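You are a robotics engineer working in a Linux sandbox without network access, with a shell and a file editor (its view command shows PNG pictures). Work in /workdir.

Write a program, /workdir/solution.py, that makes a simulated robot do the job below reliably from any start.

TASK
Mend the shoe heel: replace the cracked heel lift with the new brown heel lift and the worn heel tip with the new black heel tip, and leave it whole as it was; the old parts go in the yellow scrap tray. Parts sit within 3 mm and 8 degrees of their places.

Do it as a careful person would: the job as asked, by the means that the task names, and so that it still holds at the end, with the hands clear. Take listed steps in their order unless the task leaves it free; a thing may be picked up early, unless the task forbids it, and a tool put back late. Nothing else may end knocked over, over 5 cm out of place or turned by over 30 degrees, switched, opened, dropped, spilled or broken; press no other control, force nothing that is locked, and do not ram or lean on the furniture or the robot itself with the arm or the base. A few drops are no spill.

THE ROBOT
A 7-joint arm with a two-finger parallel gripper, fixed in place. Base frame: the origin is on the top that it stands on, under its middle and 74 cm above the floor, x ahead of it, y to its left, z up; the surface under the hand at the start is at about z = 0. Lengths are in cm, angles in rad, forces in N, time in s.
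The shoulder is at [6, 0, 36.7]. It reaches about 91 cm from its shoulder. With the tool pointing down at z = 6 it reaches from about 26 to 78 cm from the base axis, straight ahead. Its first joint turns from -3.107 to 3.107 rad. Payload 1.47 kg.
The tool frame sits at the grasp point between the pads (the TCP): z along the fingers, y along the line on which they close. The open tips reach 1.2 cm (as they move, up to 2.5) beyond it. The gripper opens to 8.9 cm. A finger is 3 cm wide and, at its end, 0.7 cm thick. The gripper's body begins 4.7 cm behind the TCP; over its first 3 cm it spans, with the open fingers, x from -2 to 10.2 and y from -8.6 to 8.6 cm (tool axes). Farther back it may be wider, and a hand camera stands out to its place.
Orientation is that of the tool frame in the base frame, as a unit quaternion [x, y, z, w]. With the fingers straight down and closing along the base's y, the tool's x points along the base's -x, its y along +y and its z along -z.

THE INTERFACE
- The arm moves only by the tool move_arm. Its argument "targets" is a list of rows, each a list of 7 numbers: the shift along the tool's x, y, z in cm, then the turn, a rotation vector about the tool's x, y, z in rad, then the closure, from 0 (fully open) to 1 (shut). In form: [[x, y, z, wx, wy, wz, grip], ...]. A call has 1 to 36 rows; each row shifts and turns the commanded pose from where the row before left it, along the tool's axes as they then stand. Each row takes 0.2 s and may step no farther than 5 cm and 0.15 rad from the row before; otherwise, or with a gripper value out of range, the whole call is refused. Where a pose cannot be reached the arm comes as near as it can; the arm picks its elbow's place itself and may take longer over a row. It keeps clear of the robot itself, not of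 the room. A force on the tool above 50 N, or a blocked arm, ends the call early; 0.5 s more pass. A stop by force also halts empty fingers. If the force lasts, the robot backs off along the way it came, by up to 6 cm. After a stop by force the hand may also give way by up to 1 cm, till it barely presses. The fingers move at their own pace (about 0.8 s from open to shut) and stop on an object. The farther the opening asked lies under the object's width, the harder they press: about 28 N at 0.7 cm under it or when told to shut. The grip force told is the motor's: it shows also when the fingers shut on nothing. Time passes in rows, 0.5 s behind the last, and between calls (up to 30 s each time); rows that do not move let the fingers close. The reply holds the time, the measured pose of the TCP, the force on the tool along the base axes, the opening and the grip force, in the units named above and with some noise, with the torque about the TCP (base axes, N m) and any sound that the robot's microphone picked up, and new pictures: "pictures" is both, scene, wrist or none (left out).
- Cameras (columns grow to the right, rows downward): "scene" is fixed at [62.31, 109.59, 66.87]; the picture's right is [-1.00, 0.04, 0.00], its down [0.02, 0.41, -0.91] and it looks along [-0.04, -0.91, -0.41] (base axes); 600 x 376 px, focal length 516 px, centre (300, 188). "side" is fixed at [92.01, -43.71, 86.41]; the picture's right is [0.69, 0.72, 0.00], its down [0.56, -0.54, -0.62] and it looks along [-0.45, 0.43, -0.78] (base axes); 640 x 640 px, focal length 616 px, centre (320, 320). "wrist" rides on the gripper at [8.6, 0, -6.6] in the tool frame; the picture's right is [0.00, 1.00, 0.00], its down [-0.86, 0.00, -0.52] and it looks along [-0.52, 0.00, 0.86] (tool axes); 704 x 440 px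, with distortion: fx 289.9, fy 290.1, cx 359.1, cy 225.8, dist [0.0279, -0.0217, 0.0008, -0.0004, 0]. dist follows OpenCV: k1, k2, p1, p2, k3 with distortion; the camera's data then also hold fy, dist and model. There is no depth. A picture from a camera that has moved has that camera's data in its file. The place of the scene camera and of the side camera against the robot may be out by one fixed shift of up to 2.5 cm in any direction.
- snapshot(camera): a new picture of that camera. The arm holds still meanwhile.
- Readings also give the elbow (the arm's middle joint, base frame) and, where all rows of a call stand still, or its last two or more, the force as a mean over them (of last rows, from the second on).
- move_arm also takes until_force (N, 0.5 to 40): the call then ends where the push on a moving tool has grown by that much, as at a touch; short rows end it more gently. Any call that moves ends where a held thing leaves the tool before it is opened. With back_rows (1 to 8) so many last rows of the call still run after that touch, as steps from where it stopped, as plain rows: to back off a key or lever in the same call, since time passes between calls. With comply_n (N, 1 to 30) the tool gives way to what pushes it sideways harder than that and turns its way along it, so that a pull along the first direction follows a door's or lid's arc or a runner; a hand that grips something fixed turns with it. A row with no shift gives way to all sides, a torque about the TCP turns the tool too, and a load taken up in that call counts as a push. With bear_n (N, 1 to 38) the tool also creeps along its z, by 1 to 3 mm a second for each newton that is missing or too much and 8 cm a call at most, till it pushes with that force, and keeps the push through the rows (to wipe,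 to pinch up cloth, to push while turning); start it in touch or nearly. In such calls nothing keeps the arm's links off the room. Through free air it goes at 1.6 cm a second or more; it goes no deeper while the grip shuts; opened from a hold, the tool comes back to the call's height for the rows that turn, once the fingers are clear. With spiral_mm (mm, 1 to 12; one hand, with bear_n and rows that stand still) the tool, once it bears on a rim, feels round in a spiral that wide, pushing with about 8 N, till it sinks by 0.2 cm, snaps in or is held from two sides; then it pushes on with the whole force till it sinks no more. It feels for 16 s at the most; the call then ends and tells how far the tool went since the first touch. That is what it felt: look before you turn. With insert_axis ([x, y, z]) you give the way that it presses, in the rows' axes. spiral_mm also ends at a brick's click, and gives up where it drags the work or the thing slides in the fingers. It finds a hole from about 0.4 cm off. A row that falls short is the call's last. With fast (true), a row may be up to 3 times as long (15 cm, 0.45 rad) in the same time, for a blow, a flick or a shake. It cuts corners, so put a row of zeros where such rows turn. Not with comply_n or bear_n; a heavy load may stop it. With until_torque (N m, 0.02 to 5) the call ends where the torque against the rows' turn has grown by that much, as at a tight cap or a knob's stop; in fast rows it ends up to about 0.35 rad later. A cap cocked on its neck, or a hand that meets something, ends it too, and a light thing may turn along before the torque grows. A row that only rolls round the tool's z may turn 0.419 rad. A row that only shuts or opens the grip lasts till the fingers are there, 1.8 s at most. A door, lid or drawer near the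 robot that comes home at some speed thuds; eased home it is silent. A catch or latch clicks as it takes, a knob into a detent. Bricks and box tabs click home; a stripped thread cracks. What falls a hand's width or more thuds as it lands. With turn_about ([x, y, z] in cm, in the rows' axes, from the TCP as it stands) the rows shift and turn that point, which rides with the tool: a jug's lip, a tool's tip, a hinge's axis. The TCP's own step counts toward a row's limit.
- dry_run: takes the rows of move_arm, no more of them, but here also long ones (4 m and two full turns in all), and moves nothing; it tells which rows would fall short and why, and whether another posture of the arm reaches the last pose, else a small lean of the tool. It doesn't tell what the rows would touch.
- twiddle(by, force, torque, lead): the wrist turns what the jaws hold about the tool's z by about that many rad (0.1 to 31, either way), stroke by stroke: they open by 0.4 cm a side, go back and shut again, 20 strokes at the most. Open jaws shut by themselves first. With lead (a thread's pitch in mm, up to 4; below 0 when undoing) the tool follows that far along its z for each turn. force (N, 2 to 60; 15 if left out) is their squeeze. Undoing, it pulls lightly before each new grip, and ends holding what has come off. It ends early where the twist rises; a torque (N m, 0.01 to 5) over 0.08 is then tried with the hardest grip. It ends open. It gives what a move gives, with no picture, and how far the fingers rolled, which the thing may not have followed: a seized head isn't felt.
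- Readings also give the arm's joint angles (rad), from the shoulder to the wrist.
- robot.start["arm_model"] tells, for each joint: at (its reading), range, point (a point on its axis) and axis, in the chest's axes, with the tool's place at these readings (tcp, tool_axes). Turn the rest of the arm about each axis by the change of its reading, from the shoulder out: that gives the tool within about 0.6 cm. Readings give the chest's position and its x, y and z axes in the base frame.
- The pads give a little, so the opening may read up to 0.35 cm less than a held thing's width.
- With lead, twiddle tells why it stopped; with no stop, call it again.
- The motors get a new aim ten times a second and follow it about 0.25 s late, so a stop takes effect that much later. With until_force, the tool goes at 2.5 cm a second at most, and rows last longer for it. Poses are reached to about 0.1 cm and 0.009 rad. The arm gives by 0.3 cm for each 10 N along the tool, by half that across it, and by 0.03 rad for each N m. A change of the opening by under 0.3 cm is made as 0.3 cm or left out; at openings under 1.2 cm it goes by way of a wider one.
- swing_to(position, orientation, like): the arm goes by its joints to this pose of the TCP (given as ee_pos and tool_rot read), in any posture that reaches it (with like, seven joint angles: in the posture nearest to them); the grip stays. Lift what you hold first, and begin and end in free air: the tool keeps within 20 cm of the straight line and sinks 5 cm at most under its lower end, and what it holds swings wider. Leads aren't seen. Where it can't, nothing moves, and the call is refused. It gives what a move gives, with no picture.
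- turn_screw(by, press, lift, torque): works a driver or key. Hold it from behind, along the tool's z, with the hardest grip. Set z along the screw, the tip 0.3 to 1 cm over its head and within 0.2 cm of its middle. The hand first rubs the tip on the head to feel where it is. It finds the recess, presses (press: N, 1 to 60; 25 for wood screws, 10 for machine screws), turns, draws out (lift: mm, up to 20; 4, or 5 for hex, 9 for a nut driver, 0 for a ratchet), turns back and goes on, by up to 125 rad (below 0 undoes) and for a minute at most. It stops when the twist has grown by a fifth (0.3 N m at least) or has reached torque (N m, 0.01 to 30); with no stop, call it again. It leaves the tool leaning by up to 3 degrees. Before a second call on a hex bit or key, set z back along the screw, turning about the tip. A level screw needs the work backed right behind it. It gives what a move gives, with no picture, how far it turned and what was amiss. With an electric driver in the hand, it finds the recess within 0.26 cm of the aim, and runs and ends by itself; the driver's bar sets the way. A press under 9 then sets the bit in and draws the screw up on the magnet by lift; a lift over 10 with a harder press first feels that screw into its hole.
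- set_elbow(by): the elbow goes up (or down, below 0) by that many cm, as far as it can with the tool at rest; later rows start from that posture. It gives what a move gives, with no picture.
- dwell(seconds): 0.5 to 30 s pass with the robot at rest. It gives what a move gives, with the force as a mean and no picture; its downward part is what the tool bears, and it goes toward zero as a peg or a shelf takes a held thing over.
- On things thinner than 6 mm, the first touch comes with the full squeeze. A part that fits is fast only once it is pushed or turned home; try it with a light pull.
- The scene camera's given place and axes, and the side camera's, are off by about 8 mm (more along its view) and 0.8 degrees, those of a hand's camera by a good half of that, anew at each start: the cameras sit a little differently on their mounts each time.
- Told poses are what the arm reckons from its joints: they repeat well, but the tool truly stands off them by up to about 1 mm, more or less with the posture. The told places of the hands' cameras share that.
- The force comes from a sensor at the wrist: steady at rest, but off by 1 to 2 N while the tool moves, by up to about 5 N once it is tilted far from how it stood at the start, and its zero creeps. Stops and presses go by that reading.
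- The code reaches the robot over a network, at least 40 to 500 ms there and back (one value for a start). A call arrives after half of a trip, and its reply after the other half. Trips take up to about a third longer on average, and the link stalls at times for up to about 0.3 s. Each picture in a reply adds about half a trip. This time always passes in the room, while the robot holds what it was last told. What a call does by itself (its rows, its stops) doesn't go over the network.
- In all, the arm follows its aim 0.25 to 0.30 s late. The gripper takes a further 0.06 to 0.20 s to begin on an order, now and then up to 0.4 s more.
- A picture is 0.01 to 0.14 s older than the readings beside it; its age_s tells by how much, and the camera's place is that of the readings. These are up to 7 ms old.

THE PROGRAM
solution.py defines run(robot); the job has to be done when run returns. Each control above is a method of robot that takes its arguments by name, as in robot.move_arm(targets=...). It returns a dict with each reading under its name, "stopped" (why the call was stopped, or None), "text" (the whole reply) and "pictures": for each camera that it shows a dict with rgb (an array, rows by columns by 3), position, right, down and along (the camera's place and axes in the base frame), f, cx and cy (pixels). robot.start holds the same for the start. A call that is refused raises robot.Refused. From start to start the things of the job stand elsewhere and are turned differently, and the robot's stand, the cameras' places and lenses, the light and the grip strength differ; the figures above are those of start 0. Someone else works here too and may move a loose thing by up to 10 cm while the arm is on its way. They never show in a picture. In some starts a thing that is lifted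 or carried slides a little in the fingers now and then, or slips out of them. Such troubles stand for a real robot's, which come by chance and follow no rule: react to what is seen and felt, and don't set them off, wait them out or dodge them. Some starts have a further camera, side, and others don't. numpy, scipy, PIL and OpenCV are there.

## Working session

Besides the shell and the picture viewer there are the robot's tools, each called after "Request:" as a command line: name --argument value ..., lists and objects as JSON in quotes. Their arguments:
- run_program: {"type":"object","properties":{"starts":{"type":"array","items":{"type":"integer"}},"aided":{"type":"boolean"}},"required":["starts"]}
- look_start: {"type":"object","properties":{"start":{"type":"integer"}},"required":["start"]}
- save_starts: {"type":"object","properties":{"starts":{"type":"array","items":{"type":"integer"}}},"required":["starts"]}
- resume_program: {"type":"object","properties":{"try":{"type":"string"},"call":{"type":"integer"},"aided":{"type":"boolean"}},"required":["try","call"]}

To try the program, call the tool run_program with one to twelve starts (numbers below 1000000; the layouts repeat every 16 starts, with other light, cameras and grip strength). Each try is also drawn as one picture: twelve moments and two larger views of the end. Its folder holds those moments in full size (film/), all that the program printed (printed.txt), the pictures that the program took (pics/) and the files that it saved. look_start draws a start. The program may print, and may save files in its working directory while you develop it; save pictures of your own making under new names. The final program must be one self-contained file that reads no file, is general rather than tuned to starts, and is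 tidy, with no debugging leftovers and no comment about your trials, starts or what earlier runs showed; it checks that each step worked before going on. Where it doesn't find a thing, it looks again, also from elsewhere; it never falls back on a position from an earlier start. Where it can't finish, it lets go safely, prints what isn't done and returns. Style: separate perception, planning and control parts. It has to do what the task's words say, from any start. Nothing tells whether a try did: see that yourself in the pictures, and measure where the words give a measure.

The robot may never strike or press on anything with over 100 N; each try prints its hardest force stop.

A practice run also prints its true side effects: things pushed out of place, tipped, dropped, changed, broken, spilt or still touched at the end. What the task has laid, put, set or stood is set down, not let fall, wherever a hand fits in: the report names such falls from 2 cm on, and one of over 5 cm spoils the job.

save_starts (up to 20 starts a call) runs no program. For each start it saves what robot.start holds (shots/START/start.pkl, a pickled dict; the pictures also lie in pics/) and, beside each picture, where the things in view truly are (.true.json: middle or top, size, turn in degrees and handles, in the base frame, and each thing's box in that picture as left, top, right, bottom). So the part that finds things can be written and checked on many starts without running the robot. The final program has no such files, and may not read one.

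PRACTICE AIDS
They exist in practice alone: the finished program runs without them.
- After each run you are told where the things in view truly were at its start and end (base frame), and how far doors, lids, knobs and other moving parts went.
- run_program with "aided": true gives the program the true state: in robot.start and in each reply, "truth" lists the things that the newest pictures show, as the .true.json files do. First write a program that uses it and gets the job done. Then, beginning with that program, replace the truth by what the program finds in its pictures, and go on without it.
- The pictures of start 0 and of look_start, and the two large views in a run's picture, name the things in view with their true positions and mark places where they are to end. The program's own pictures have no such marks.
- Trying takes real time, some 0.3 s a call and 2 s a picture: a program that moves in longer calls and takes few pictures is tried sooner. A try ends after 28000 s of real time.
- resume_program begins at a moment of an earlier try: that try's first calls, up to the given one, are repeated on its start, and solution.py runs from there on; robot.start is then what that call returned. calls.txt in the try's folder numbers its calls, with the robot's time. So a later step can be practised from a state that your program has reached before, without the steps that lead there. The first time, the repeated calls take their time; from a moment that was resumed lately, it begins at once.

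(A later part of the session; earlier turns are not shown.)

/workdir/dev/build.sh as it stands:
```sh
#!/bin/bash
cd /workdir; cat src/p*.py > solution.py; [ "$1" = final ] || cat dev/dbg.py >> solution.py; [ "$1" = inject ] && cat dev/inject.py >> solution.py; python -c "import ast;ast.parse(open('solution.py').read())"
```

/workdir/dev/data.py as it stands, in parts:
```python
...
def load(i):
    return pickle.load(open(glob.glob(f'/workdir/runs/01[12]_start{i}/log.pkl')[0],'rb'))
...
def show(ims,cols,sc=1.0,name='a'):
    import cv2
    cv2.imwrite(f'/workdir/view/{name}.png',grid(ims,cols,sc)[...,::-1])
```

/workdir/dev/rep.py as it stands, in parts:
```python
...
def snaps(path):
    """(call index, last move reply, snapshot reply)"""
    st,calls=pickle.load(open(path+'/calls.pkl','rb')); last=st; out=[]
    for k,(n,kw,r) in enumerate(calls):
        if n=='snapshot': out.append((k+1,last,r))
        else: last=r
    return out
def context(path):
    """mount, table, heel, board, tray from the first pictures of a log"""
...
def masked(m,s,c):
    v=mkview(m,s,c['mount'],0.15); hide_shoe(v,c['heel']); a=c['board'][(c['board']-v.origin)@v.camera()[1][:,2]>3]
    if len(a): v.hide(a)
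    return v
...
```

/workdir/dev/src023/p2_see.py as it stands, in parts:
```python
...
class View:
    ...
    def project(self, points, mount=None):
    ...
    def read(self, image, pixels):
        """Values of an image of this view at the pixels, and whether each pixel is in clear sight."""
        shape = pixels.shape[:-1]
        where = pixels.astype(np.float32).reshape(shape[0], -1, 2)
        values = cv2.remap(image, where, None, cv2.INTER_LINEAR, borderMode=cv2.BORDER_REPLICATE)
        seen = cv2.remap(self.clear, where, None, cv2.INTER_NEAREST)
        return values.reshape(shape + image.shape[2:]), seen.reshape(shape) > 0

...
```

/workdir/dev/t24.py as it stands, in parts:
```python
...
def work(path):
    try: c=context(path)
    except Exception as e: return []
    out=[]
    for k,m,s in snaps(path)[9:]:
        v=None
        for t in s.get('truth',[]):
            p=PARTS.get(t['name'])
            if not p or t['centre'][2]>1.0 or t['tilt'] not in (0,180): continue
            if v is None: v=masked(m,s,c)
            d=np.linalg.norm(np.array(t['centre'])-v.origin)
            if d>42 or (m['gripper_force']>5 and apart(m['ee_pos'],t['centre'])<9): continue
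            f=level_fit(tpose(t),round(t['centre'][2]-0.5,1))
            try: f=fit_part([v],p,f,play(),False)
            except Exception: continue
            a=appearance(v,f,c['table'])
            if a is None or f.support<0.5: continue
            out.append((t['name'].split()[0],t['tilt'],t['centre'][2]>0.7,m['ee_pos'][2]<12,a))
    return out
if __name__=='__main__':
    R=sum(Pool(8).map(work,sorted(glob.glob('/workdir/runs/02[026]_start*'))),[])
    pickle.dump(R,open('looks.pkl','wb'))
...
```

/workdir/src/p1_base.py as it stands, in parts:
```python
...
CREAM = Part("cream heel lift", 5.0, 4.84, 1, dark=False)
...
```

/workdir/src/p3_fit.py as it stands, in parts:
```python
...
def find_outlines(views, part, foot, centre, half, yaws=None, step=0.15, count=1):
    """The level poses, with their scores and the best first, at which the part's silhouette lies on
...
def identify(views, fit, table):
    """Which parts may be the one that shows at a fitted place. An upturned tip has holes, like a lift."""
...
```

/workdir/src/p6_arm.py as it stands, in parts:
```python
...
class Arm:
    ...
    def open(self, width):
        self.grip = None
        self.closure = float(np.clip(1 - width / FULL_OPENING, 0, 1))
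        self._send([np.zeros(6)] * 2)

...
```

```bash
cd /workdir && grep -v find_near runs/028_start424/notes.txt | sed -n 1,330p | cut -c1-170 | awk 'NR>150' | head -170
```

```text
[206 t500]    sees_propped  cream [ 29.28 -28.27   0.4 ] 1.50
[212 t520]     find_propped -> Fit([ 28.9  -28.14   1.03] 23.6 s0.93 v1.00)
[212 t520]    sees_propped -> True
[212 t520]   locate -> Fit([ 28.9  -28.14   1.03] 23.6 s0.93 v1.00)
[212 t520]   plan_pinch -> Hand([ 28.61 -28.16   3.49] 94 0)
[212 t520]   pinch  cream Fit([ 28.9  -28.14   1.03] 23.6 s0.93 v1.00) Hand([ 28.61 -28.16   3.49] 94 0)
[218 t541]    lower -> False tcp [28.71, -27.97, 3.52] F [0.0, -0.1, -0.3]
[221 t547]   pinch -> True
[221 t547]   park  cream square_grasp
[221 t547]    plan_parking -> Hand([ 45.04 -15.53   2.54] 93 -0)
[221 t547]    set_down  Hand([ 45.04 -15.53   2.54] 93 -0) 0.00
[224 t559]     lower -> True tcp [45.09, -15.57, 3.14] F [-0.1, 0.2, -0.4]
[227 t565]    set_down -> True
[227 t565]   park -> True
[227 t565]   locate  cream
[230 t571]    unwind -> None
[232 t573]    find_parts -> {cream:Fit([ 45.53 -15.53   0.  ] 21.2 s0.99 v1.00)}
[232 t573]   locate -> Fit([ 45.53 -15.53   0.  ] 21.2 s0.99 v1.00)
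[232 t573]   pinch  cream Fit([ 45.53 -15.53   0.  ] 21.2 s0.99 v1.00) Hand([ 44.88 -15.78   2.5 ] 201 0)
[238 t595]    lower -> True tcp [44.85, -15.67, 2.17] F [0.0, 0.4, 0.7]
[242 t602]   pinch -> True
[242 t602]  pick_up -> True
[242 t602]  seat  cream
[244 t606]   find_held -> Fit([ 41.93 -43.95  16.56] 90.2 s0.77 v0.67) cream exp Fit([ 41.93 -43.89  16.6 ] 90.2 s0.00 v0.00) truth [41.8, -43.9, 17.0] 90.0 180
[244 t606]   touch_down  0.00 0.80
[246 t612]    lower -> True tcp [41.07, -44.67, 15.32] F [0.2, -0.1, 0.1]
[246 t612]   touch_down -> 15.32
[246 t612]   touch_down  0.00 0.00
[249 t621]    lower -> False tcp [41.99, -44.56, 13.92] F [1.0, 1.9, 7.0]
[249 t621]   touch_down -> 13.92
[252 t626]   shows_on_heel  cream
[254 t627]   shows_on_heel -> True
[254 t627]  seat -> True
[254 t627] fit_tip 
[254 t627]  transfer  black seat
[254 t627]   pick_up  black True
[254 t627]    locate  black
[257 t634]     find_parts -> {black:Fit([ 50.27 -29.07   0.  ] -47.5 s1.00 v1.00)}
[257 t634]    locate -> Fit([ 50.27 -29.07   0.  ] -47.5 s1.00 v1.00)
[258 t634]    shows_holes -> False
[258 t634]    pinch  black Fit([ 50.27 -29.07   0.  ] -47.5 s1.00 v1.00) Hand([ 49.79 -28.56   2.52] 133 0)
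[264 t652]     lower -> True tcp [49.88, -28.58, 2.22] F [0.0, -0.2, 0.2]
[268 t659]    pinch -> True
[268 t659]   pick_up -> True
[268 t659]   seat  black
[270 t666]    find_held -> Fit([ 42.03 -43.84  16.62] 89.6 s0.80 v0.54) black exp Fit([ 42.03 -43.93  16.69] 89.6 s0.00 v0.00) truth [42.0, -43.9, 17.1] 90.0 1
[270 t666]    touch_down  0.00 0.80
[272 t672]     lower -> True tcp [41.22, -44.66, 15.35] F [0.0, 0.2, 0.3]
[272 t672]    touch_down -> 15.35
[272 t672]    touch_down  0.00 0.00
[275 t679]     lower -> True tcp [42.04, -44.65, 15.02] F [-0.2, 0.9, 1.1]
[275 t679]    touch_down -> 15.02
[278 t684]    shows_on_heel  black
[280 t685]    shows_on_heel -> True
[280 t685]   seat -> True
[280 t685]  press_home 
[280 t685]   feel_heel 
[284 t694]     lower -> True tcp [42.08, -43.92, 15.85] F [0.0, -0.1, 0.3]
[284 t694]    touch -> 13.39
[284 t694]   feel_heel -> 13.39
[290 t701]   strain -> True tcp [42.03, -43.89, 15.7] F [-3.7, 4.8, 16.2]
[291 t702]   feel_heel 
[296 t712]     lower -> True tcp [42.12, -43.87, 15.75] F [0.1, -0.4, 0.7]
[296 t712]    touch -> 13.29
[296 t712]   feel_heel -> 13.29
[297 t713]  press_home -> True
[297 t713] inspect 
[298 t715]  shows_on_heel  black
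[300 t716]  shows_on_heel -> True
[300 t716]  look_in_tray 
[302 t721]   find_tray -> [ 29.52 -29.85   1.62]
[302 t721]   find_parts -> {cracked:Fit([ 29.09 -31.94   0.4 ] -7.4 s1.00 v1.00)}
[302 t721]  look_in_tray -> (cracked)
[302 t721]  locate  worn
[305 t725]   find_parts -> {worn:Fit([ 27.5  -47.63   0.  ] -21.3 s1.00 v1.00)}
[305 t725]  locate -> Fit([ 27.5  -47.63   0.  ] -21.3 s1.00 v1.00)
[305 t725]  discard  worn
[305 t725]   transfer  worn scrap
[305 t725]    pick_up  worn False
[305 t725]     locate  worn
[308 t728]      find_parts -> {worn:Fit([ 27.51 -47.63   0.  ] -21.3 s1.00 v1.00)}
[308 t728]     locate -> Fit([ 27.51 -47.63   0.  ] -21.3 s1.00 v1.00)
[308 t728]     pinch  worn Fit([ 27.51 -47.63   0.  ] -21.3 s1.00 v1.00) Hand([ 26.85 -47.37   2.52] 159 0)
[314 t744]      lower -> True tcp [26.9, -47.21, 2.21] F [0.1, 0.4, 0.7]
[318 t751]     pinch -> True
[318 t751]    pick_up -> True
[318 t751]    scrap  worn
[318 t751]     look_in_tray 
[320 t754]      find_tray -> [ 29.52 -29.85   1.62]
[320 t754]      find_parts -> {cracked:Fit([ 29.1  -31.94   0.4 ] -7.4 s1.00 v1.00)}
[320 t754]     look_in_tray -> (cracked)
[320 t754]     set_down  Hand([ 33.92 -29.54   2.95] 378 -0) 0.40
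[323 t770]      lower -> True tcp [34.02, -29.51, 3.88] F [-0.1, -0.4, 0.5]
[324 t773]     set_down -> False
[324 t773]     look_in_tray 
[326 t780]      find_tray -> [ 29.52 -29.85   1.62]
[326 t780]      find_parts -> {cracked:Fit([ 29.12 -31.97   0.4 ] -7.4 s1.00 v1.00)}
[326 t780]     look_in_tray -> (cracked)
[326 t780]     set_down  Hand([ 33.92 -29.54   2.95] 378 0) 0.40
[329 t797]      lower -> True tcp [33.99, -29.5, 3.86] F [0.0, -0.2, 0.4]
[330 t800]     set_down -> False
[330 t800]     look_in_tray 
[332 t807]      find_tray -> [ 29.52 -29.85   1.62]
[332 t807]      find_parts -> {cracked:Fit([ 29.13 -31.96   0.4 ] -7.6 s1.00 v1.00)}
[332 t807]     look_in_tray -> (cracked)
[332 t807]     set_down  Hand([ 33.92 -29.54   2.95] 378 0) 0.40
[335 t824]      lower -> True tcp [33.96, -29.49, 3.93] F [-0.3, -0.5, 0.5]
[336 t826]     set_down -> False
[336 t826]     park  worn
[336 t826]      plan_parking -> Hand([ 27.68 -46.9    2.55] 429 0)
[336 t826]      set_down  Hand([ 27.68 -46.9    2.55] 429 0) 0.00
[339 t840]       lower -> True tcp [27.78, -46.84, 2.75] F [0.1, -0.2, -0.1]
[342 t845]      set_down -> True
[342 t845]     park -> True
[342 t845]    scrap -> False
[342 t845]    pick_up  worn False
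[342 t845]     locate  worn
[345 t855]      find_parts -> {worn:Fit([ 27.16 -48.61   0.  ] -110.6 s1.00 v1.00)}
[345 t855]     locate -> Fit([ 27.16 -48.61   0.  ] -110.6 s1.00 v1.00)
[345 t855]     pinch  worn Fit([ 27.16 -48.61   0.  ] -110.6 s1.00 v1.00) Hand([ 27.41 -47.95   2.52] 69 0)
[351 t877]      lower -> True tcp [27.41, -47.85, 2.21] F [0.2, -0.3, 0.3]
[355 t884]     pinch -> True
[355 t884]    pick_up -> True
[355 t884]    scrap  worn
[355 t884]     look_in_tray 
[358 t893]      find_tray -> [ 29.52 -29.85   1.62]
[358 t893]      find_parts -> {cracked:Fit([ 29.14 -31.96   0.4 ] -7.5 s1.00 v1.00)}
[358 t893]     look_in_tray -> (cracked)
[358 t893]     set_down  Hand([ 33.89 -29.46   2.91] 18 -0) 0.40
[361 t910]      lower -> True tcp [33.94, -29.43, 3.86] F [0.0, -0.3, 0.3]
[362 t913]     set_down -> False
[362 t913]     look_in_tray 
[364 t920]      find_tray -> [ 29.52 -29.85   1.62]
[364 t920]      find_parts -> {cracked:Fit([ 29.17 -31.93   0.4 ] -7.3 s1.00 v1.00)}
[364 t920]     look_in_tray -> (cracked)
[364 t920]     set_down  Hand([ 33.89 -29.46   2.91] 18 -0) 0.40
[367 t937]      lower -> True tcp [33.87, -29.42, 3.84] F [-0.2, -0.4, -0.5]
[368 t939]     set_down -> False
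[368 t939]     look_in_tray 
[370 t946]      find_tray -> [ 29.52 -29.85   1.62]
[370 t946]      find_parts -> {cracked:Fit([ 29.14 -31.97   0.4 ] -7.3 s1.00 v1.00)}
[370 t946]     look_in_tray -> (cracked)
[370 t946]     set_down  Hand([ 33.89 -29.46   2.91] 18 -0) 0.40
[373 t964]      lower -> True tcp [33.94, -29.4, 3.87] F [-0.2, -0.3, 0.1]
[374 t966]     set_down -> False
[374 t966]     park  worn
[374 t966]      plan_parking -> Hand([ 27.59 -46.87   2.51] 69 -0)
[374 t966]      set_down  Hand([ 27.59 -46.87   2.51] 69 -0) 0.00
[377 t979]       lower -> True tcp [27.59, -46.84, 2.66] F [0.1, 0.3, -0.3]
[380 t985]      set_down -> True
[380 t985]     park -> True
[380 t985]    scrap -> False
[380 t985]    pick_up  worn False
[380 t985]     locate  worn
[383 t994]      find_parts -> {worn:Fit([ 27.06 -48.45   0.  ] -110.7 s1.00 v1.00)}
[383 t994]     locate -> Fit([ 27.06 -48.45   0.  ] -110.7 s1.00 v1.00)
[383 t994]     pinch  worn Fit([ 27.06 -48.45   0.  ] -110.7 s1.00 v1.00) Hand([ 27.31 -47.79   2.52] 69 0)
[389 t1016]      lower -> True tcp [27.34, -47.72, 2.2] F [-0.6, 0.1, 0.3]
[393 t1023]     pinch -> True
[393 t1023]    pick_up -> True
[393 t1023]    scrap  worn
[393 t1023]     look_in_tray 
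[396 t1033]      find_tray -> [ 29.52 -29.85   1.62]
[396 t1033]      find_parts -> {cracked:Fit([ 29.21 -32.01   0.4 ] -7.2 s1.00 v1.00)}
[396 t1033]     look_in_tray -> (cracked)
[396 t1033]     set_down  Hand([ 33.87 -29.51   2.94] 18 -0) 0.40
[399 t1050]      lower -> True tcp [33.93, -29.44, 3.84] F [0.1, -0.2, 0.0]
[400 t1052]     set_down -> False
[400 t1052]     look_in_tray 
[402 t1060]      find_tray -> [ 29.52 -29.85   1.62]
```

```bash
cd /workdir/dev && cat use.py && sed -e "s#runs/02\[026\]_start\*#runs/02[02678]_start*#" t24.py > t26.py && python - <<'E'
import re
s=open('t26.py').read()
s=s.replace("out.append((t['name'].split()[0],t['tilt'],t['centre'][2]>0.7,m['ee_pos'][2]<12,a))","out.append((t['name'].split()[0],t['tilt'],t['centre'][2]>0.7,m['ee_pos'][2]<12,a,path,c['table'],[q.name.split()[0] for q in identify([v],f,c['table'])]))")
open('t26.py','w').write(s)
E
cd /workdir && dev/build.sh && cd dev && time python t26.py; ls -d /workdir/runs/*/calls.pkl | wc -l
```

```text
import sys,glob,pickle,time
sys.path.insert(0,'/workdir/dev')
from data import *
for f in sorted(glob.glob('/workdir/src/p*.py')): exec(compile(open(f).read(),f,'exec'))
np.set_printoptions(precision=2,suppress=True,linewidth=200)
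def mkview(m,s,mount,margin=0.5):
    v=View(s['pictures']['wrist'],mount); v.tcp=np.array(m['ee_pos']); v.axes=Rotation.from_quat(m['tool_rot']).as_matrix(); v.opening=m['opening']
    v.hide_fingers(v.tcp,v.axes,v.opening,margin); return v
def tpose(t): return np.array([*t['centre'][:2],np.radians(t['yaw'])])
def perr(p,t,per=2*np.pi):
    if p is None: return None
    q=tpose(t); d=unplace([p[0],p[1],0],q); return np.array([d[0],d[1],np.degrees((p[2]-q[2]+per/2)%per-per/2)])
black tilt 0 table high 590 light [-2.19 -1.61 -1.21 -0.94 -0.79] yel [-0.13 -0.05] wear [-0.27  0.19] holes [0.01 0.03 0.06 0.13 0.19]
black tilt 0 table close 73 light [-2.13 -1.84 -1.27 -1.02 -0.96] yel [-0.13 -0.07] wear [-0.82  0.54] holes [0.04 0.06 0.12 0.17 0.19]
black tilt 180 table high 30 light [-1.51 -1.42 -1.12 -0.97 -0.86] yel [-0.13 -0.1 ] wear [-0.11  0.1 ] holes [0.24 0.29 0.54 0.79 0.81]
black tilt 180 table close 3 light [-1.32 -1.32 -1.25 -1.06 -1.04] yel [-0.14 -0.1 ] wear [-0.06  0.27] holes [0.93 0.94 0.99 1.19 1.21]
brown tilt 0 table high 223 light [-1.66 -1.15 -0.78 -0.56 -0.43] yel [-0.06  0.4 ] wear [-0.2   0.41] holes [0.09 0.39 0.8  1.39 1.73]
brown tilt 0 table close 79 light [-1.62 -1.49 -1.03 -0.66 -0.57] yel [0.1  0.39] wear [-0.76  0.85] holes [0.76 0.86 1.24 1.91 2.14]
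brown tilt 0 tray high 4 light [-0.93 -0.9  -0.74 -0.69 -0.69] yel [0.17 0.3 ] wear [-0.04  0.1 ] holes [0.65 0.68 0.92 0.95 0.95]
brown tilt 0 tray close 1 light [-1.49 -1.49 -1.49 -1.49 -1.49] yel [0.36 0.36] wear [-0.56 -0.56] holes [1.25 1.25 1.25 1.25 1.25]
brown tilt 180 table high 2 light [-1.11 -1.09 -0.96 -0.82 -0.8 ] yel [0.2  0.34] wear [0.03 0.16] holes [0.88 0.9  1.06 1.22 1.24]
brown tilt 180 table close 2 light [-1.23 -1.23 -1.19 -1.15 -1.14] yel [0.25 0.35] wear [0.19 0.25] holes [1.05 1.09 1.43 1.76 1.8 ]
cracked tilt 0 table high 21 light [-0.73 -0.7  -0.42 -0.23 -0.23] yel [-0.03 -0.01] wear [-0.1   0.12] holes [0.46 0.6  1.11 1.81 1.83]
cracked tilt 0 table close 5 light [-0.82 -0.74 -0.41 -0.35 -0.34] yel [-0.03 -0.02] wear [-0.02  0.29] holes [0.73 0.8  1.24 1.46 1.5 ]
cracked tilt 0 tray high 612 light [-0.82 -0.55 -0.34 -0.24 -0.12] yel [-0.04  0.18] wear [-0.34  0.17] holes [0.05 0.46 0.87 1.37 1.85]
cracked tilt 0 tray close 28 light [-1.15 -1.01 -0.37 -0.25 -0.24] yel [-0.04  0.13] wear [-0.72  0.36] holes [0.1  0.6  1.25 1.82 2.01]
cracked tilt 180 tray high 15 light [-0.61 -0.48 -0.36 -0.25 -0.21] yel [-0.02 -0.02] wear [-0.06  0.07] holes [0.49 0.58 0.79 1.17 1.2 ]
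cracked tilt 180 tray close 1 light [-0.62 -0.62 -0.62 -0.62 -0.62] yel [-0.02 -0.02] wear [0.14 0.14] holes [1.23 1.23 1.23 1.23 1.23]
cream tilt 0 table high 279 light [-0.28  0.03  0.2   0.3   0.38] yel [-0.12  0.11] wear [-0.31  0.05] holes [0.26 0.4  1.03 1.69 1.97]
cream tilt 0 table close 40 light [-0.8  -0.52 -0.25  0.19  0.28] yel [0.01 0.14] wear [-0.73  0.54] holes [1.18 1.21 1.69 2.02 2.07]
cream tilt 0 tray high 4 light [0.02 0.03 0.09 0.22 0.24] yel [0.07 0.09] wear [-0.06  0.04] holes [1.17 1.24 1.64 1.68 1.69]
cream tilt 180 table high 1 light [0.24 0.24 0.24 0.24 0.24] yel [0.06 0.06] wear [0. 0.] holes [1.35 1.35 1.35 1.35 1.35]
cream tilt 180 table close 1 light [0.12 0.12 0.12 0.12 0.12] yel [0.08 0.08] wear [0.01 0.01] holes [1.67 1.67 1.67 1.67 1.67]
worn tilt 0 table high 80 light [-1.26 -1.08 -0.46 -0.32 -0.27] yel [-0.1  -0.01] wear [-0.6   0.95] holes [0.02 0.03 0.06 0.09 0.09]
worn tilt 0 table close 12 light [-1.21 -1.12 -0.94 -0.33 -0.27] yel [-0.11 -0.  ] wear [-0.33  1.56] holes [0.07 0.07 0.09 0.13 0.16]
worn tilt 0 tray high 700 light [-1.07 -0.77 -0.43 -0.22  0.14] yel [-0.04  0.08] wear [-0.05  0.99] holes [0.01 0.03 0.05 0.08 0.25]
worn tilt 0 tray close 58 light [-1.28 -1.06 -0.49 -0.26  0.01] yel [-0.04  0.21] wear [-0.04  1.18] holes [0.01 0.03 0.07 0.12 0.16]
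worn tilt 180 table high 9 light [-0.73 -0.72 -0.67 -0.63 -0.63] yel [-0.04 -0.03] wear [0.01 0.21] holes [0.36 0.37 0.45 0.51 0.52]
worn tilt 180 table close 1 light [-0.69 -0.69 -0.69 -0.69 -0.69] yel [-0.03 -0.03] wear [0.02 0.02] holes [0.83 0.83 0.83 0.83 0.83]
worn tilt 180 tray high 19 light [-1.36 -1.18 -0.8  -0.64 -0.63] yel [-0.04 -0.03] wear [-0.15  0.03] holes [0.17 0.24 0.38 0.66 0.75]
90/workdir/src/p3_fit.py:97: RuntimeWarning: invalid value encountered in divide
  along = ahead / np.linalg.norm(ahead, axis=1, keepdims=True)
/workdir/src/p3_fit.py:99: RuntimeWarning: invalid value encountered in divide
  self.across = outside / np.linalg.norm(outside, axis=1, keepdims=True)
/workdir/src/p3_fit.py:97: RuntimeWarning: invalid value encountered in divide
  along = ahead / np.linalg.norm(ahead, axis=1, keepdims=True)
/workdir/src/p3_fit.py:99: RuntimeWarning: invalid value encountered in divide
  self.across = outside / np.linalg.norm(outside, axis=1, keepdims=True)
/workdir/src/p3_fit.py:97: RuntimeWarning: invalid value encountered in divide
  along = ahead / np.linalg.norm(ahead, axis=1, keepdims=True)
/workdir/src/p3_fit.py:99: RuntimeWarning: invalid value encountered in divide
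  self.across = outside / np.linalg.norm(outside, axis=1, keepdims=True)
/workdir/src/p3_fit.py:97: RuntimeWarning: invalid value encountered in divide
  along = ahead / np.linalg.norm(ahead, axis=1, keepdims=True)
/workdir/src/p3_fit.py:99: RuntimeWarning: invalid value encountered in divide
  self.across = outside / np.linalg.norm(outside, axis=1, keepdims=True)
/workdir/src/p3_fit.py:97: RuntimeWarning: invalid value encountered in divide
  along = ahead / np.linalg.norm(ahead, axis=1, keepdims=True)
/workdir/src/p3_fit.py:97: RuntimeWarning: invalid value encountered in divide
  along = ahead / np.linalg.norm(ahead, axis=1, keepdims=True)
/workdir/src/p3_fit.py:99: RuntimeWarning: invalid value encountered in divide
  self.across = outside / np.linalg.norm(outside, axis=1, keepdims=True)
/workdir/src/p3_fit.py:118: RuntimeWarning: invalid value encountered in cast
  columns = np.clip(np.round(2 * (shifts - self.offsets[0])).astype(int), 0, len(self.offsets) - 1)
/workdir/src/p3_fit.py:99: RuntimeWarning: invalid value encountered in divide
  self.across = outside / np.linalg.norm(outside, axis=1, keepdims=True)
/workdir/src/p3_fit.py:118: RuntimeWarning: invalid value encountered in cast
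  columns = np.clip(np.round(2 * (shifts - self.offsets[0])).astype(int), 0, len(self.offsets) - 1)
/workdir/src/p3_fit.py:118: RuntimeWarning: invalid value encountered in cast
  columns = np.clip(np.round(2 * (shifts - self.offsets[0])).astype(int), 0, len(self.offsets) - 1)
/workdir/src/p3_fit.py:118: RuntimeWarning: invalid value encountered in cast
  columns = np.clip(np.round(2 * (shifts - self.offsets[0])).astype(int), 0, len(self.offsets) - 1)
/workdir/src/p3_fit.py:118: RuntimeWarning: invalid value encountered in cast
  columns = np.clip(np.round(2 * (shifts - self.offsets[0])).astype(int), 0, len(self.offsets) - 1)
/workdir/src/p3_fit.py:118: RuntimeWarning: invalid value encountered in cast
  columns = np.clip(np.round(2 * (shifts - self.offsets[0])).astype(int), 0, len(self.offsets) - 1)

real	1m4.713s
user	1m58.626s
sys	0m5.194s
```

```bash
cd /workdir/dev && python - <<'E'
import pickle,numpy as np,collections
np.set_printoptions(precision=2,suppress=True,linewidth=200)
R=pickle.load(open('looks.pkl','rb'))
R=[r for r in R if not r[3]]
bad=[r for r in R if r[0] not in r[7]]
print(len(R),len(bad))
c=collections.Counter((r[0],r[5].split('/')[-1],tuple(r[7])) for r in bad)
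for k,n in sorted(c.items()):
    tot=sum(1 for r in R if r[0]==k[0] and r[5].endswith(k[1]))
    ex=[r for r in bad if r[0]==k[0] and r[5].endswith(k[1]) and tuple(r[7])==k[2]]
    print(k,n,'of',tot,'tray' if ex[0][2] else 'table',ex[0][6],np.median([r[4] for r in ex],axis=0))
print()
for p in sorted({r[5] for r in R}):
    A=[r[4] for r in R if r[5]==p and r[0]=='cream']
    t=[r[6] for r in R if r[5]==p][0]
    if A and (t[0]>5.25 or np.min(A,0)[2]<0.04): print(p.split('/')[-1],t,len(A),np.min(A,0),np.max(A,0))
print(np.percentile([r[6][0] for r in R],[0,5,50,95,100]))
E
```

```text
2589 47
('brown', '022_start67', ()) 1 of 6 table [5.   0.04 0.15] [-0.45  0.03 -0.03  0.01  0.09]
('brown', '022_start67', ('black',)) 1 of 6 table [5.   0.04 0.15] [-0.66 -0.   -0.06 -0.    0.17]
('cracked', '027_start421', ('brown',)) 6 of 22 tray [5.08 0.05 0.14] [-0.71  0.33  0.14 -0.08  0.27]
('cream', '022_start73', ()) 2 of 6 table [5.26 0.01 0.08] [ 0.28 -0.01 -0.03 -0.01  1.2 ]
('cream', '022_start75', ()) 2 of 4 table [5.31 0.06 0.21] [ 0.19 -0.06 -0.04 -0.    0.55]
('cream', '022_start85', ()) 2 of 3 table [5.35 0.04 0.16] [ 0.15 -0.03 -0.01 -0.    1.62]
('cream', '028_start425', ()) 20 of 20 table [5.39 0.06 0.13] [ 0.14 -0.06 -0.07 -0.01  0.54]
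('worn', '027_start420', ()) 1 of 18 tray [4.92 0.11 0.17] [ 0.14  0.03  0.05 -0.    0.06]
('worn', '027_start422', ()) 2 of 13 tray [5.15 0.03 0.14] [-0.14  0.01 -0.01  0.09  0.14]
('worn', '027_start423', ()) 3 of 14 tray [5.04 0.06 0.12] [ 0.06  0.03  0.07 -0.    0.03]
('worn', '028_start423', ('black',)) 5 of 34 table [5.04 0.06 0.12] [-1.22 -0.01 -0.07 -0.6   0.08]
('worn', '028_start425', ('black',)) 1 of 29 tray [5.39 0.06 0.13] [-1.05  0.01 -0.04 -0.06  0.17]
('worn', '028_start426', ('black',)) 1 of 21 tray [5.19 0.09 0.09] [-0.74  0.02 -0.01  0.24  0.19]

022_start73 [5.26 0.01 0.08] 6 [ 0.16 -0.01 -0.06 -0.07  0.58] [ 0.29  0.03  0.07 -0.    1.47]
022_start75 [5.31 0.06 0.21] 4 [ 0.15 -0.06 -0.05 -0.    0.26] [ 0.19 -0.05  0.05  0.02  0.86]
022_start85 [5.35 0.04 0.16] 3 [ 0.02 -0.04 -0.03 -0.03  1.05] [ 0.16  0.02  0.07 -0.    1.65]
028_start425 [5.39 0.06 0.13] 20 [ 0.06 -0.06 -0.12 -0.03  0.29] [ 0.16 -0.04  0.01  0.    0.9 ]
[4.81 4.92 5.09 5.29 5.39]
```

```bash
cd /workdir && ls shots | tr '\n' ' '; cat dev/data.py; python - <<'E'
import pickle,glob,numpy as np
out=[]
for p in glob.glob('/workdir/shots/*/start.pkl'):
    s=pickle.load(open(p,'rb')); im=np.asarray(s['pictures']['wrist']['rgb']).astype(float)
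    out.append((np.percentile(im.max(axis=2),75),np.percentile(im.mean(axis=2),75),(im.max(axis=2)>250).mean(),p.split('/')[-2]))
for o in sorted(out)[-8:]+sorted(out)[:4]: print(o)
E
```

```text
0 1 10 11 12 13 14 15 2 3 4 5 6 7 8 9 import pickle,glob,json,numpy as np
def load(i):
    return pickle.load(open(glob.glob(f'/workdir/runs/01[12]_start{i}/log.pkl')[0],'rb'))
def truth(i):
    T={}
    for f in glob.glob(f'/workdir/shots/{i%16}/pics/*.true.json'):
        for t in json.load(open(f))['things']: T[t['name']]=t
    for tag,_,r in load(i):
        for t in r.get('truth',[]): T[t['name']]=t
    return T
def grid(ims,cols,sc=1.0):
    import cv2
    ims=[cv2.resize(np.ascontiguousarray(i),None,fx=sc,fy=sc,interpolation=cv2.INTER_AREA if sc<1 else cv2.INTER_CUBIC) for i in ims]
    H=max(i.shape[0] for i in ims);W=max(i.shape[1] for i in ims)
    ims=[cv2.copyMakeBorder(i,0,H-i.shape[0],0,W-i.shape[1],cv2.BORDER_CONSTANT) for i in ims]
    while len(ims)%cols: ims.append(np.zeros_like(ims[0]))
    return np.vstack([np.hstack(ims[r:r+cols]) for r in range(0,len(ims),cols)])
def show(ims,cols,sc=1.0,name='a'):
    import cv2
    cv2.imwrite(f'/workdir/view/{name}.png',grid(ims,cols,sc)[...,::-1])
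(np.float64(174.0), np.float64(161.66666666666666), np.float64(0.0), '4')
(np.float64(175.0), np.float64(148.33333333333334), np.float64(0.0), '7')
(np.float64(175.0), np.float64(166.33333333333334), np.float64(0.0), '1')
(np.float64(176.0), np.float64(161.0), np.float64(5.165289256198347e-05), '8')
(np.float64(182.0), np.float64(166.0), np.float64(1.9369834710743803e-05), '12')
(np.float64(182.0), np.float64(166.0), np.float64(0.002043517561983471), '9')
(np.float64(183.0), np.float64(164.0), np.float64(0.0), '6')
(np.float64(185.0), np.float64(173.0), np.float64(0.00022275309917355371), '2')
(np.float64(140.0), np.float64(127.33333333333333), np.float64(0.0), '10')
(np.float64(146.0), np.float64(131.66666666666666), np.float64(0.0), '0')
(np.float64(160.0), np.float64(146.33333333333334), np.float64(0.0), '14')
(np.float64(162.0), np.float64(156.66666666666666), np.float64(0.0), '11')
```

```bash
cd /workdir/dev && python - <<'E'
import glob,pickle,numpy as np,cv2
from data import *
out=[]
seen=set()
for d in sorted(glob.glob('/workdir/runs/*_start*')):
    s=d.split('start')[-1]
    P=sorted(glob.glob(d+'/pics/*wrist.png'))
    if s in seen or len(P)<5: continue
    seen.add(s)
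    v=[np.percentile(cv2.imread(p).astype(float).mean(axis=2),70) for p in P[1:5]]
    out.append((round(np.mean(v)),s,d.split('/')[-1]))
out.sort(); print(len(out),out[:4],out[-14:])
E
ls /workdir/runs/028_start425/pics | head -40
```

```text
131 [(117, '62', '020_start62'), (123, '10', '012_start10'), (124, '0', '003_start0'), (124, '319', '024_start319')] [(172, '78', '022_start78'), (173, '51', '016_start51'), (174, '17', '014_start17'), (178, '112', '024_start112'), (180, '5137', '025_start5137'), (181, '43', '015_start43'), (181, '69', '020_start69'), (185, '73', '022_start73'), (195, '113', '024_start113'), (195, '75', '022_start75'), (199, '11383', '025_start11383'), (201, '46', '016_start46'), (201, '85', '022_start85'), (206, '425', '028_start425')]
000_scene.json
000_scene.png
000_side.json
000_side.png
000_wrist.json
000_wrist.png
005_wrist.json
005_wrist.png
007_wrist.json
007_wrist.png
010_wrist.json
010_wrist.png
012_wrist.json
012_wrist.png
016_wrist.json
016_wrist.png
019_wrist.json
019_wrist.png
022_wrist.json
022_wrist.png
024_wrist.json
024_wrist.png
027_wrist.json
027_wrist.png
055_scene.json
055_scene.png
060_wrist.json
060_wrist.png
065_wrist.json
065_wrist.png
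081_wrist.json
081_wrist.png
088_wrist.json
088_wrist.png
094_wrist.json
094_wrist.png
099_wrist.json
099_wrist.png
116_wrist.json
116_wrist.png
```

```bash
cd /workdir/dev && python - <<'E'
import glob,cv2
from data import *
P=sorted(glob.glob('/workdir/runs/028_start425/pics/*wrist.png'))
ims=[cv2.imread(p)[...,::-1] for p in (P[2],P[7],P[15],P[17])]
show(ims,2,1.0,'a')
E
```

```text
(no output)
```

View /workdir/view/a.png

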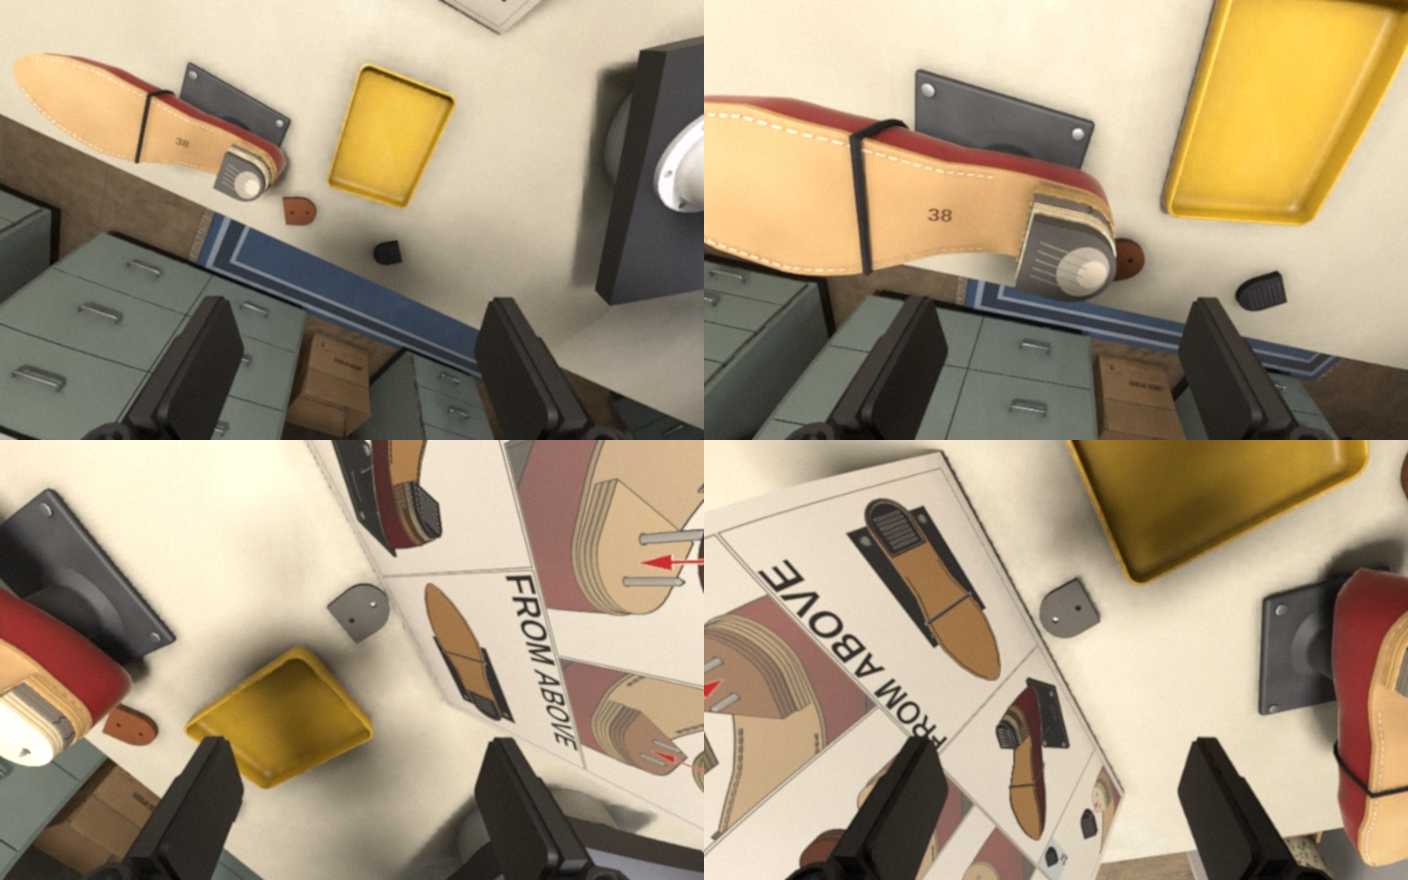

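```bash
cd /workdir/dev && python - <<'E'
from rep import *
path='/workdir/runs/028_start425'; c=context(path); ims=[]
for k,m,s in snaps(path)[9:]:
    for t in s.get('truth',[]):
        if t['name']==CREAM.name and t['centre'][2]<1 and len(ims)<12:
            v=masked(m,s,c); p=v.project(np.array(t['centre'])).astype(int)
            if 60<p[0]<640 and 60<p[1]<380:
                ims.append(v.rgb[p[1]-60:p[1]+60,p[0]-60:p[0]+60])
                r=find_outlines([v],CREAM,0.15,np.array(t['centre']),8)[0]
                print(k,v.smooth[p[1],p[0]],v.smooth[p[1]-45,p[0]],r)
show(ims,6,2.0,'a')
E
```

```text
166 [237.12 236.08 216.31] [230.61 219.5  195.61] (array([ 49.15, -24.45,   2.62]), 0.6732856631278992)
174 [254.4  254.73 243.17] [254.58 243.99 216.83] (array([ 49.15, -24.45,   2.62]), 0.6510571241378784)
177 [254.48 254.85 231.83] [245.41 233.37 206.18] (array([ 49.45, -24.45,   2.62]), 0.5342192053794861)
196 [254.55 254.98 242.64] [252.12 239.61 210.93] (array([ 56.95, -30.75,   0.26]), 0.8006470799446106)
200 [254.5  254.02 225.04] [254.95 254.78 243.01] (array([ 49.15, -24.75,   2.62]), 0.7336341142654419)
208 [254.14 254.08 246.79] [254.34 243.67 218.09] (array([ 49.45, -24.6 ,   2.62]), 0.6547135710716248)
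218 [253.62 253.83 245.18] [252.11 240.45 215.24] (array([ 49.45, -24.75,   2.62]), 0.6498340964317322)
221 [254.69 254.78 223.82] [250.55 237.27 207.55] (array([ 49.3 , -24.6 ,   2.62]), 0.6885271668434143)
223 [249.22 242.71 215.7 ] [233.51 221.48 195.49] (array([ 49.3 , -24.75,   2.62]), 0.6638255715370178)
225 [254.46 254.08 247.4 ] [245.93 231.29 202.25] (array([ 49.3 , -24.45,   2.62]), 0.6188907623291016)
227 [254.79 254.01 232.99] [215.17 199.67 173.56] (array([ 49.3 , -24.6 ,   2.62]), 0.6725763082504272)
229 [254.29 253.98 232.71] [253.71 245.85 215.39] (array([ 49.15, -24.6 ,   2.62]), 0.651944100856781)
```

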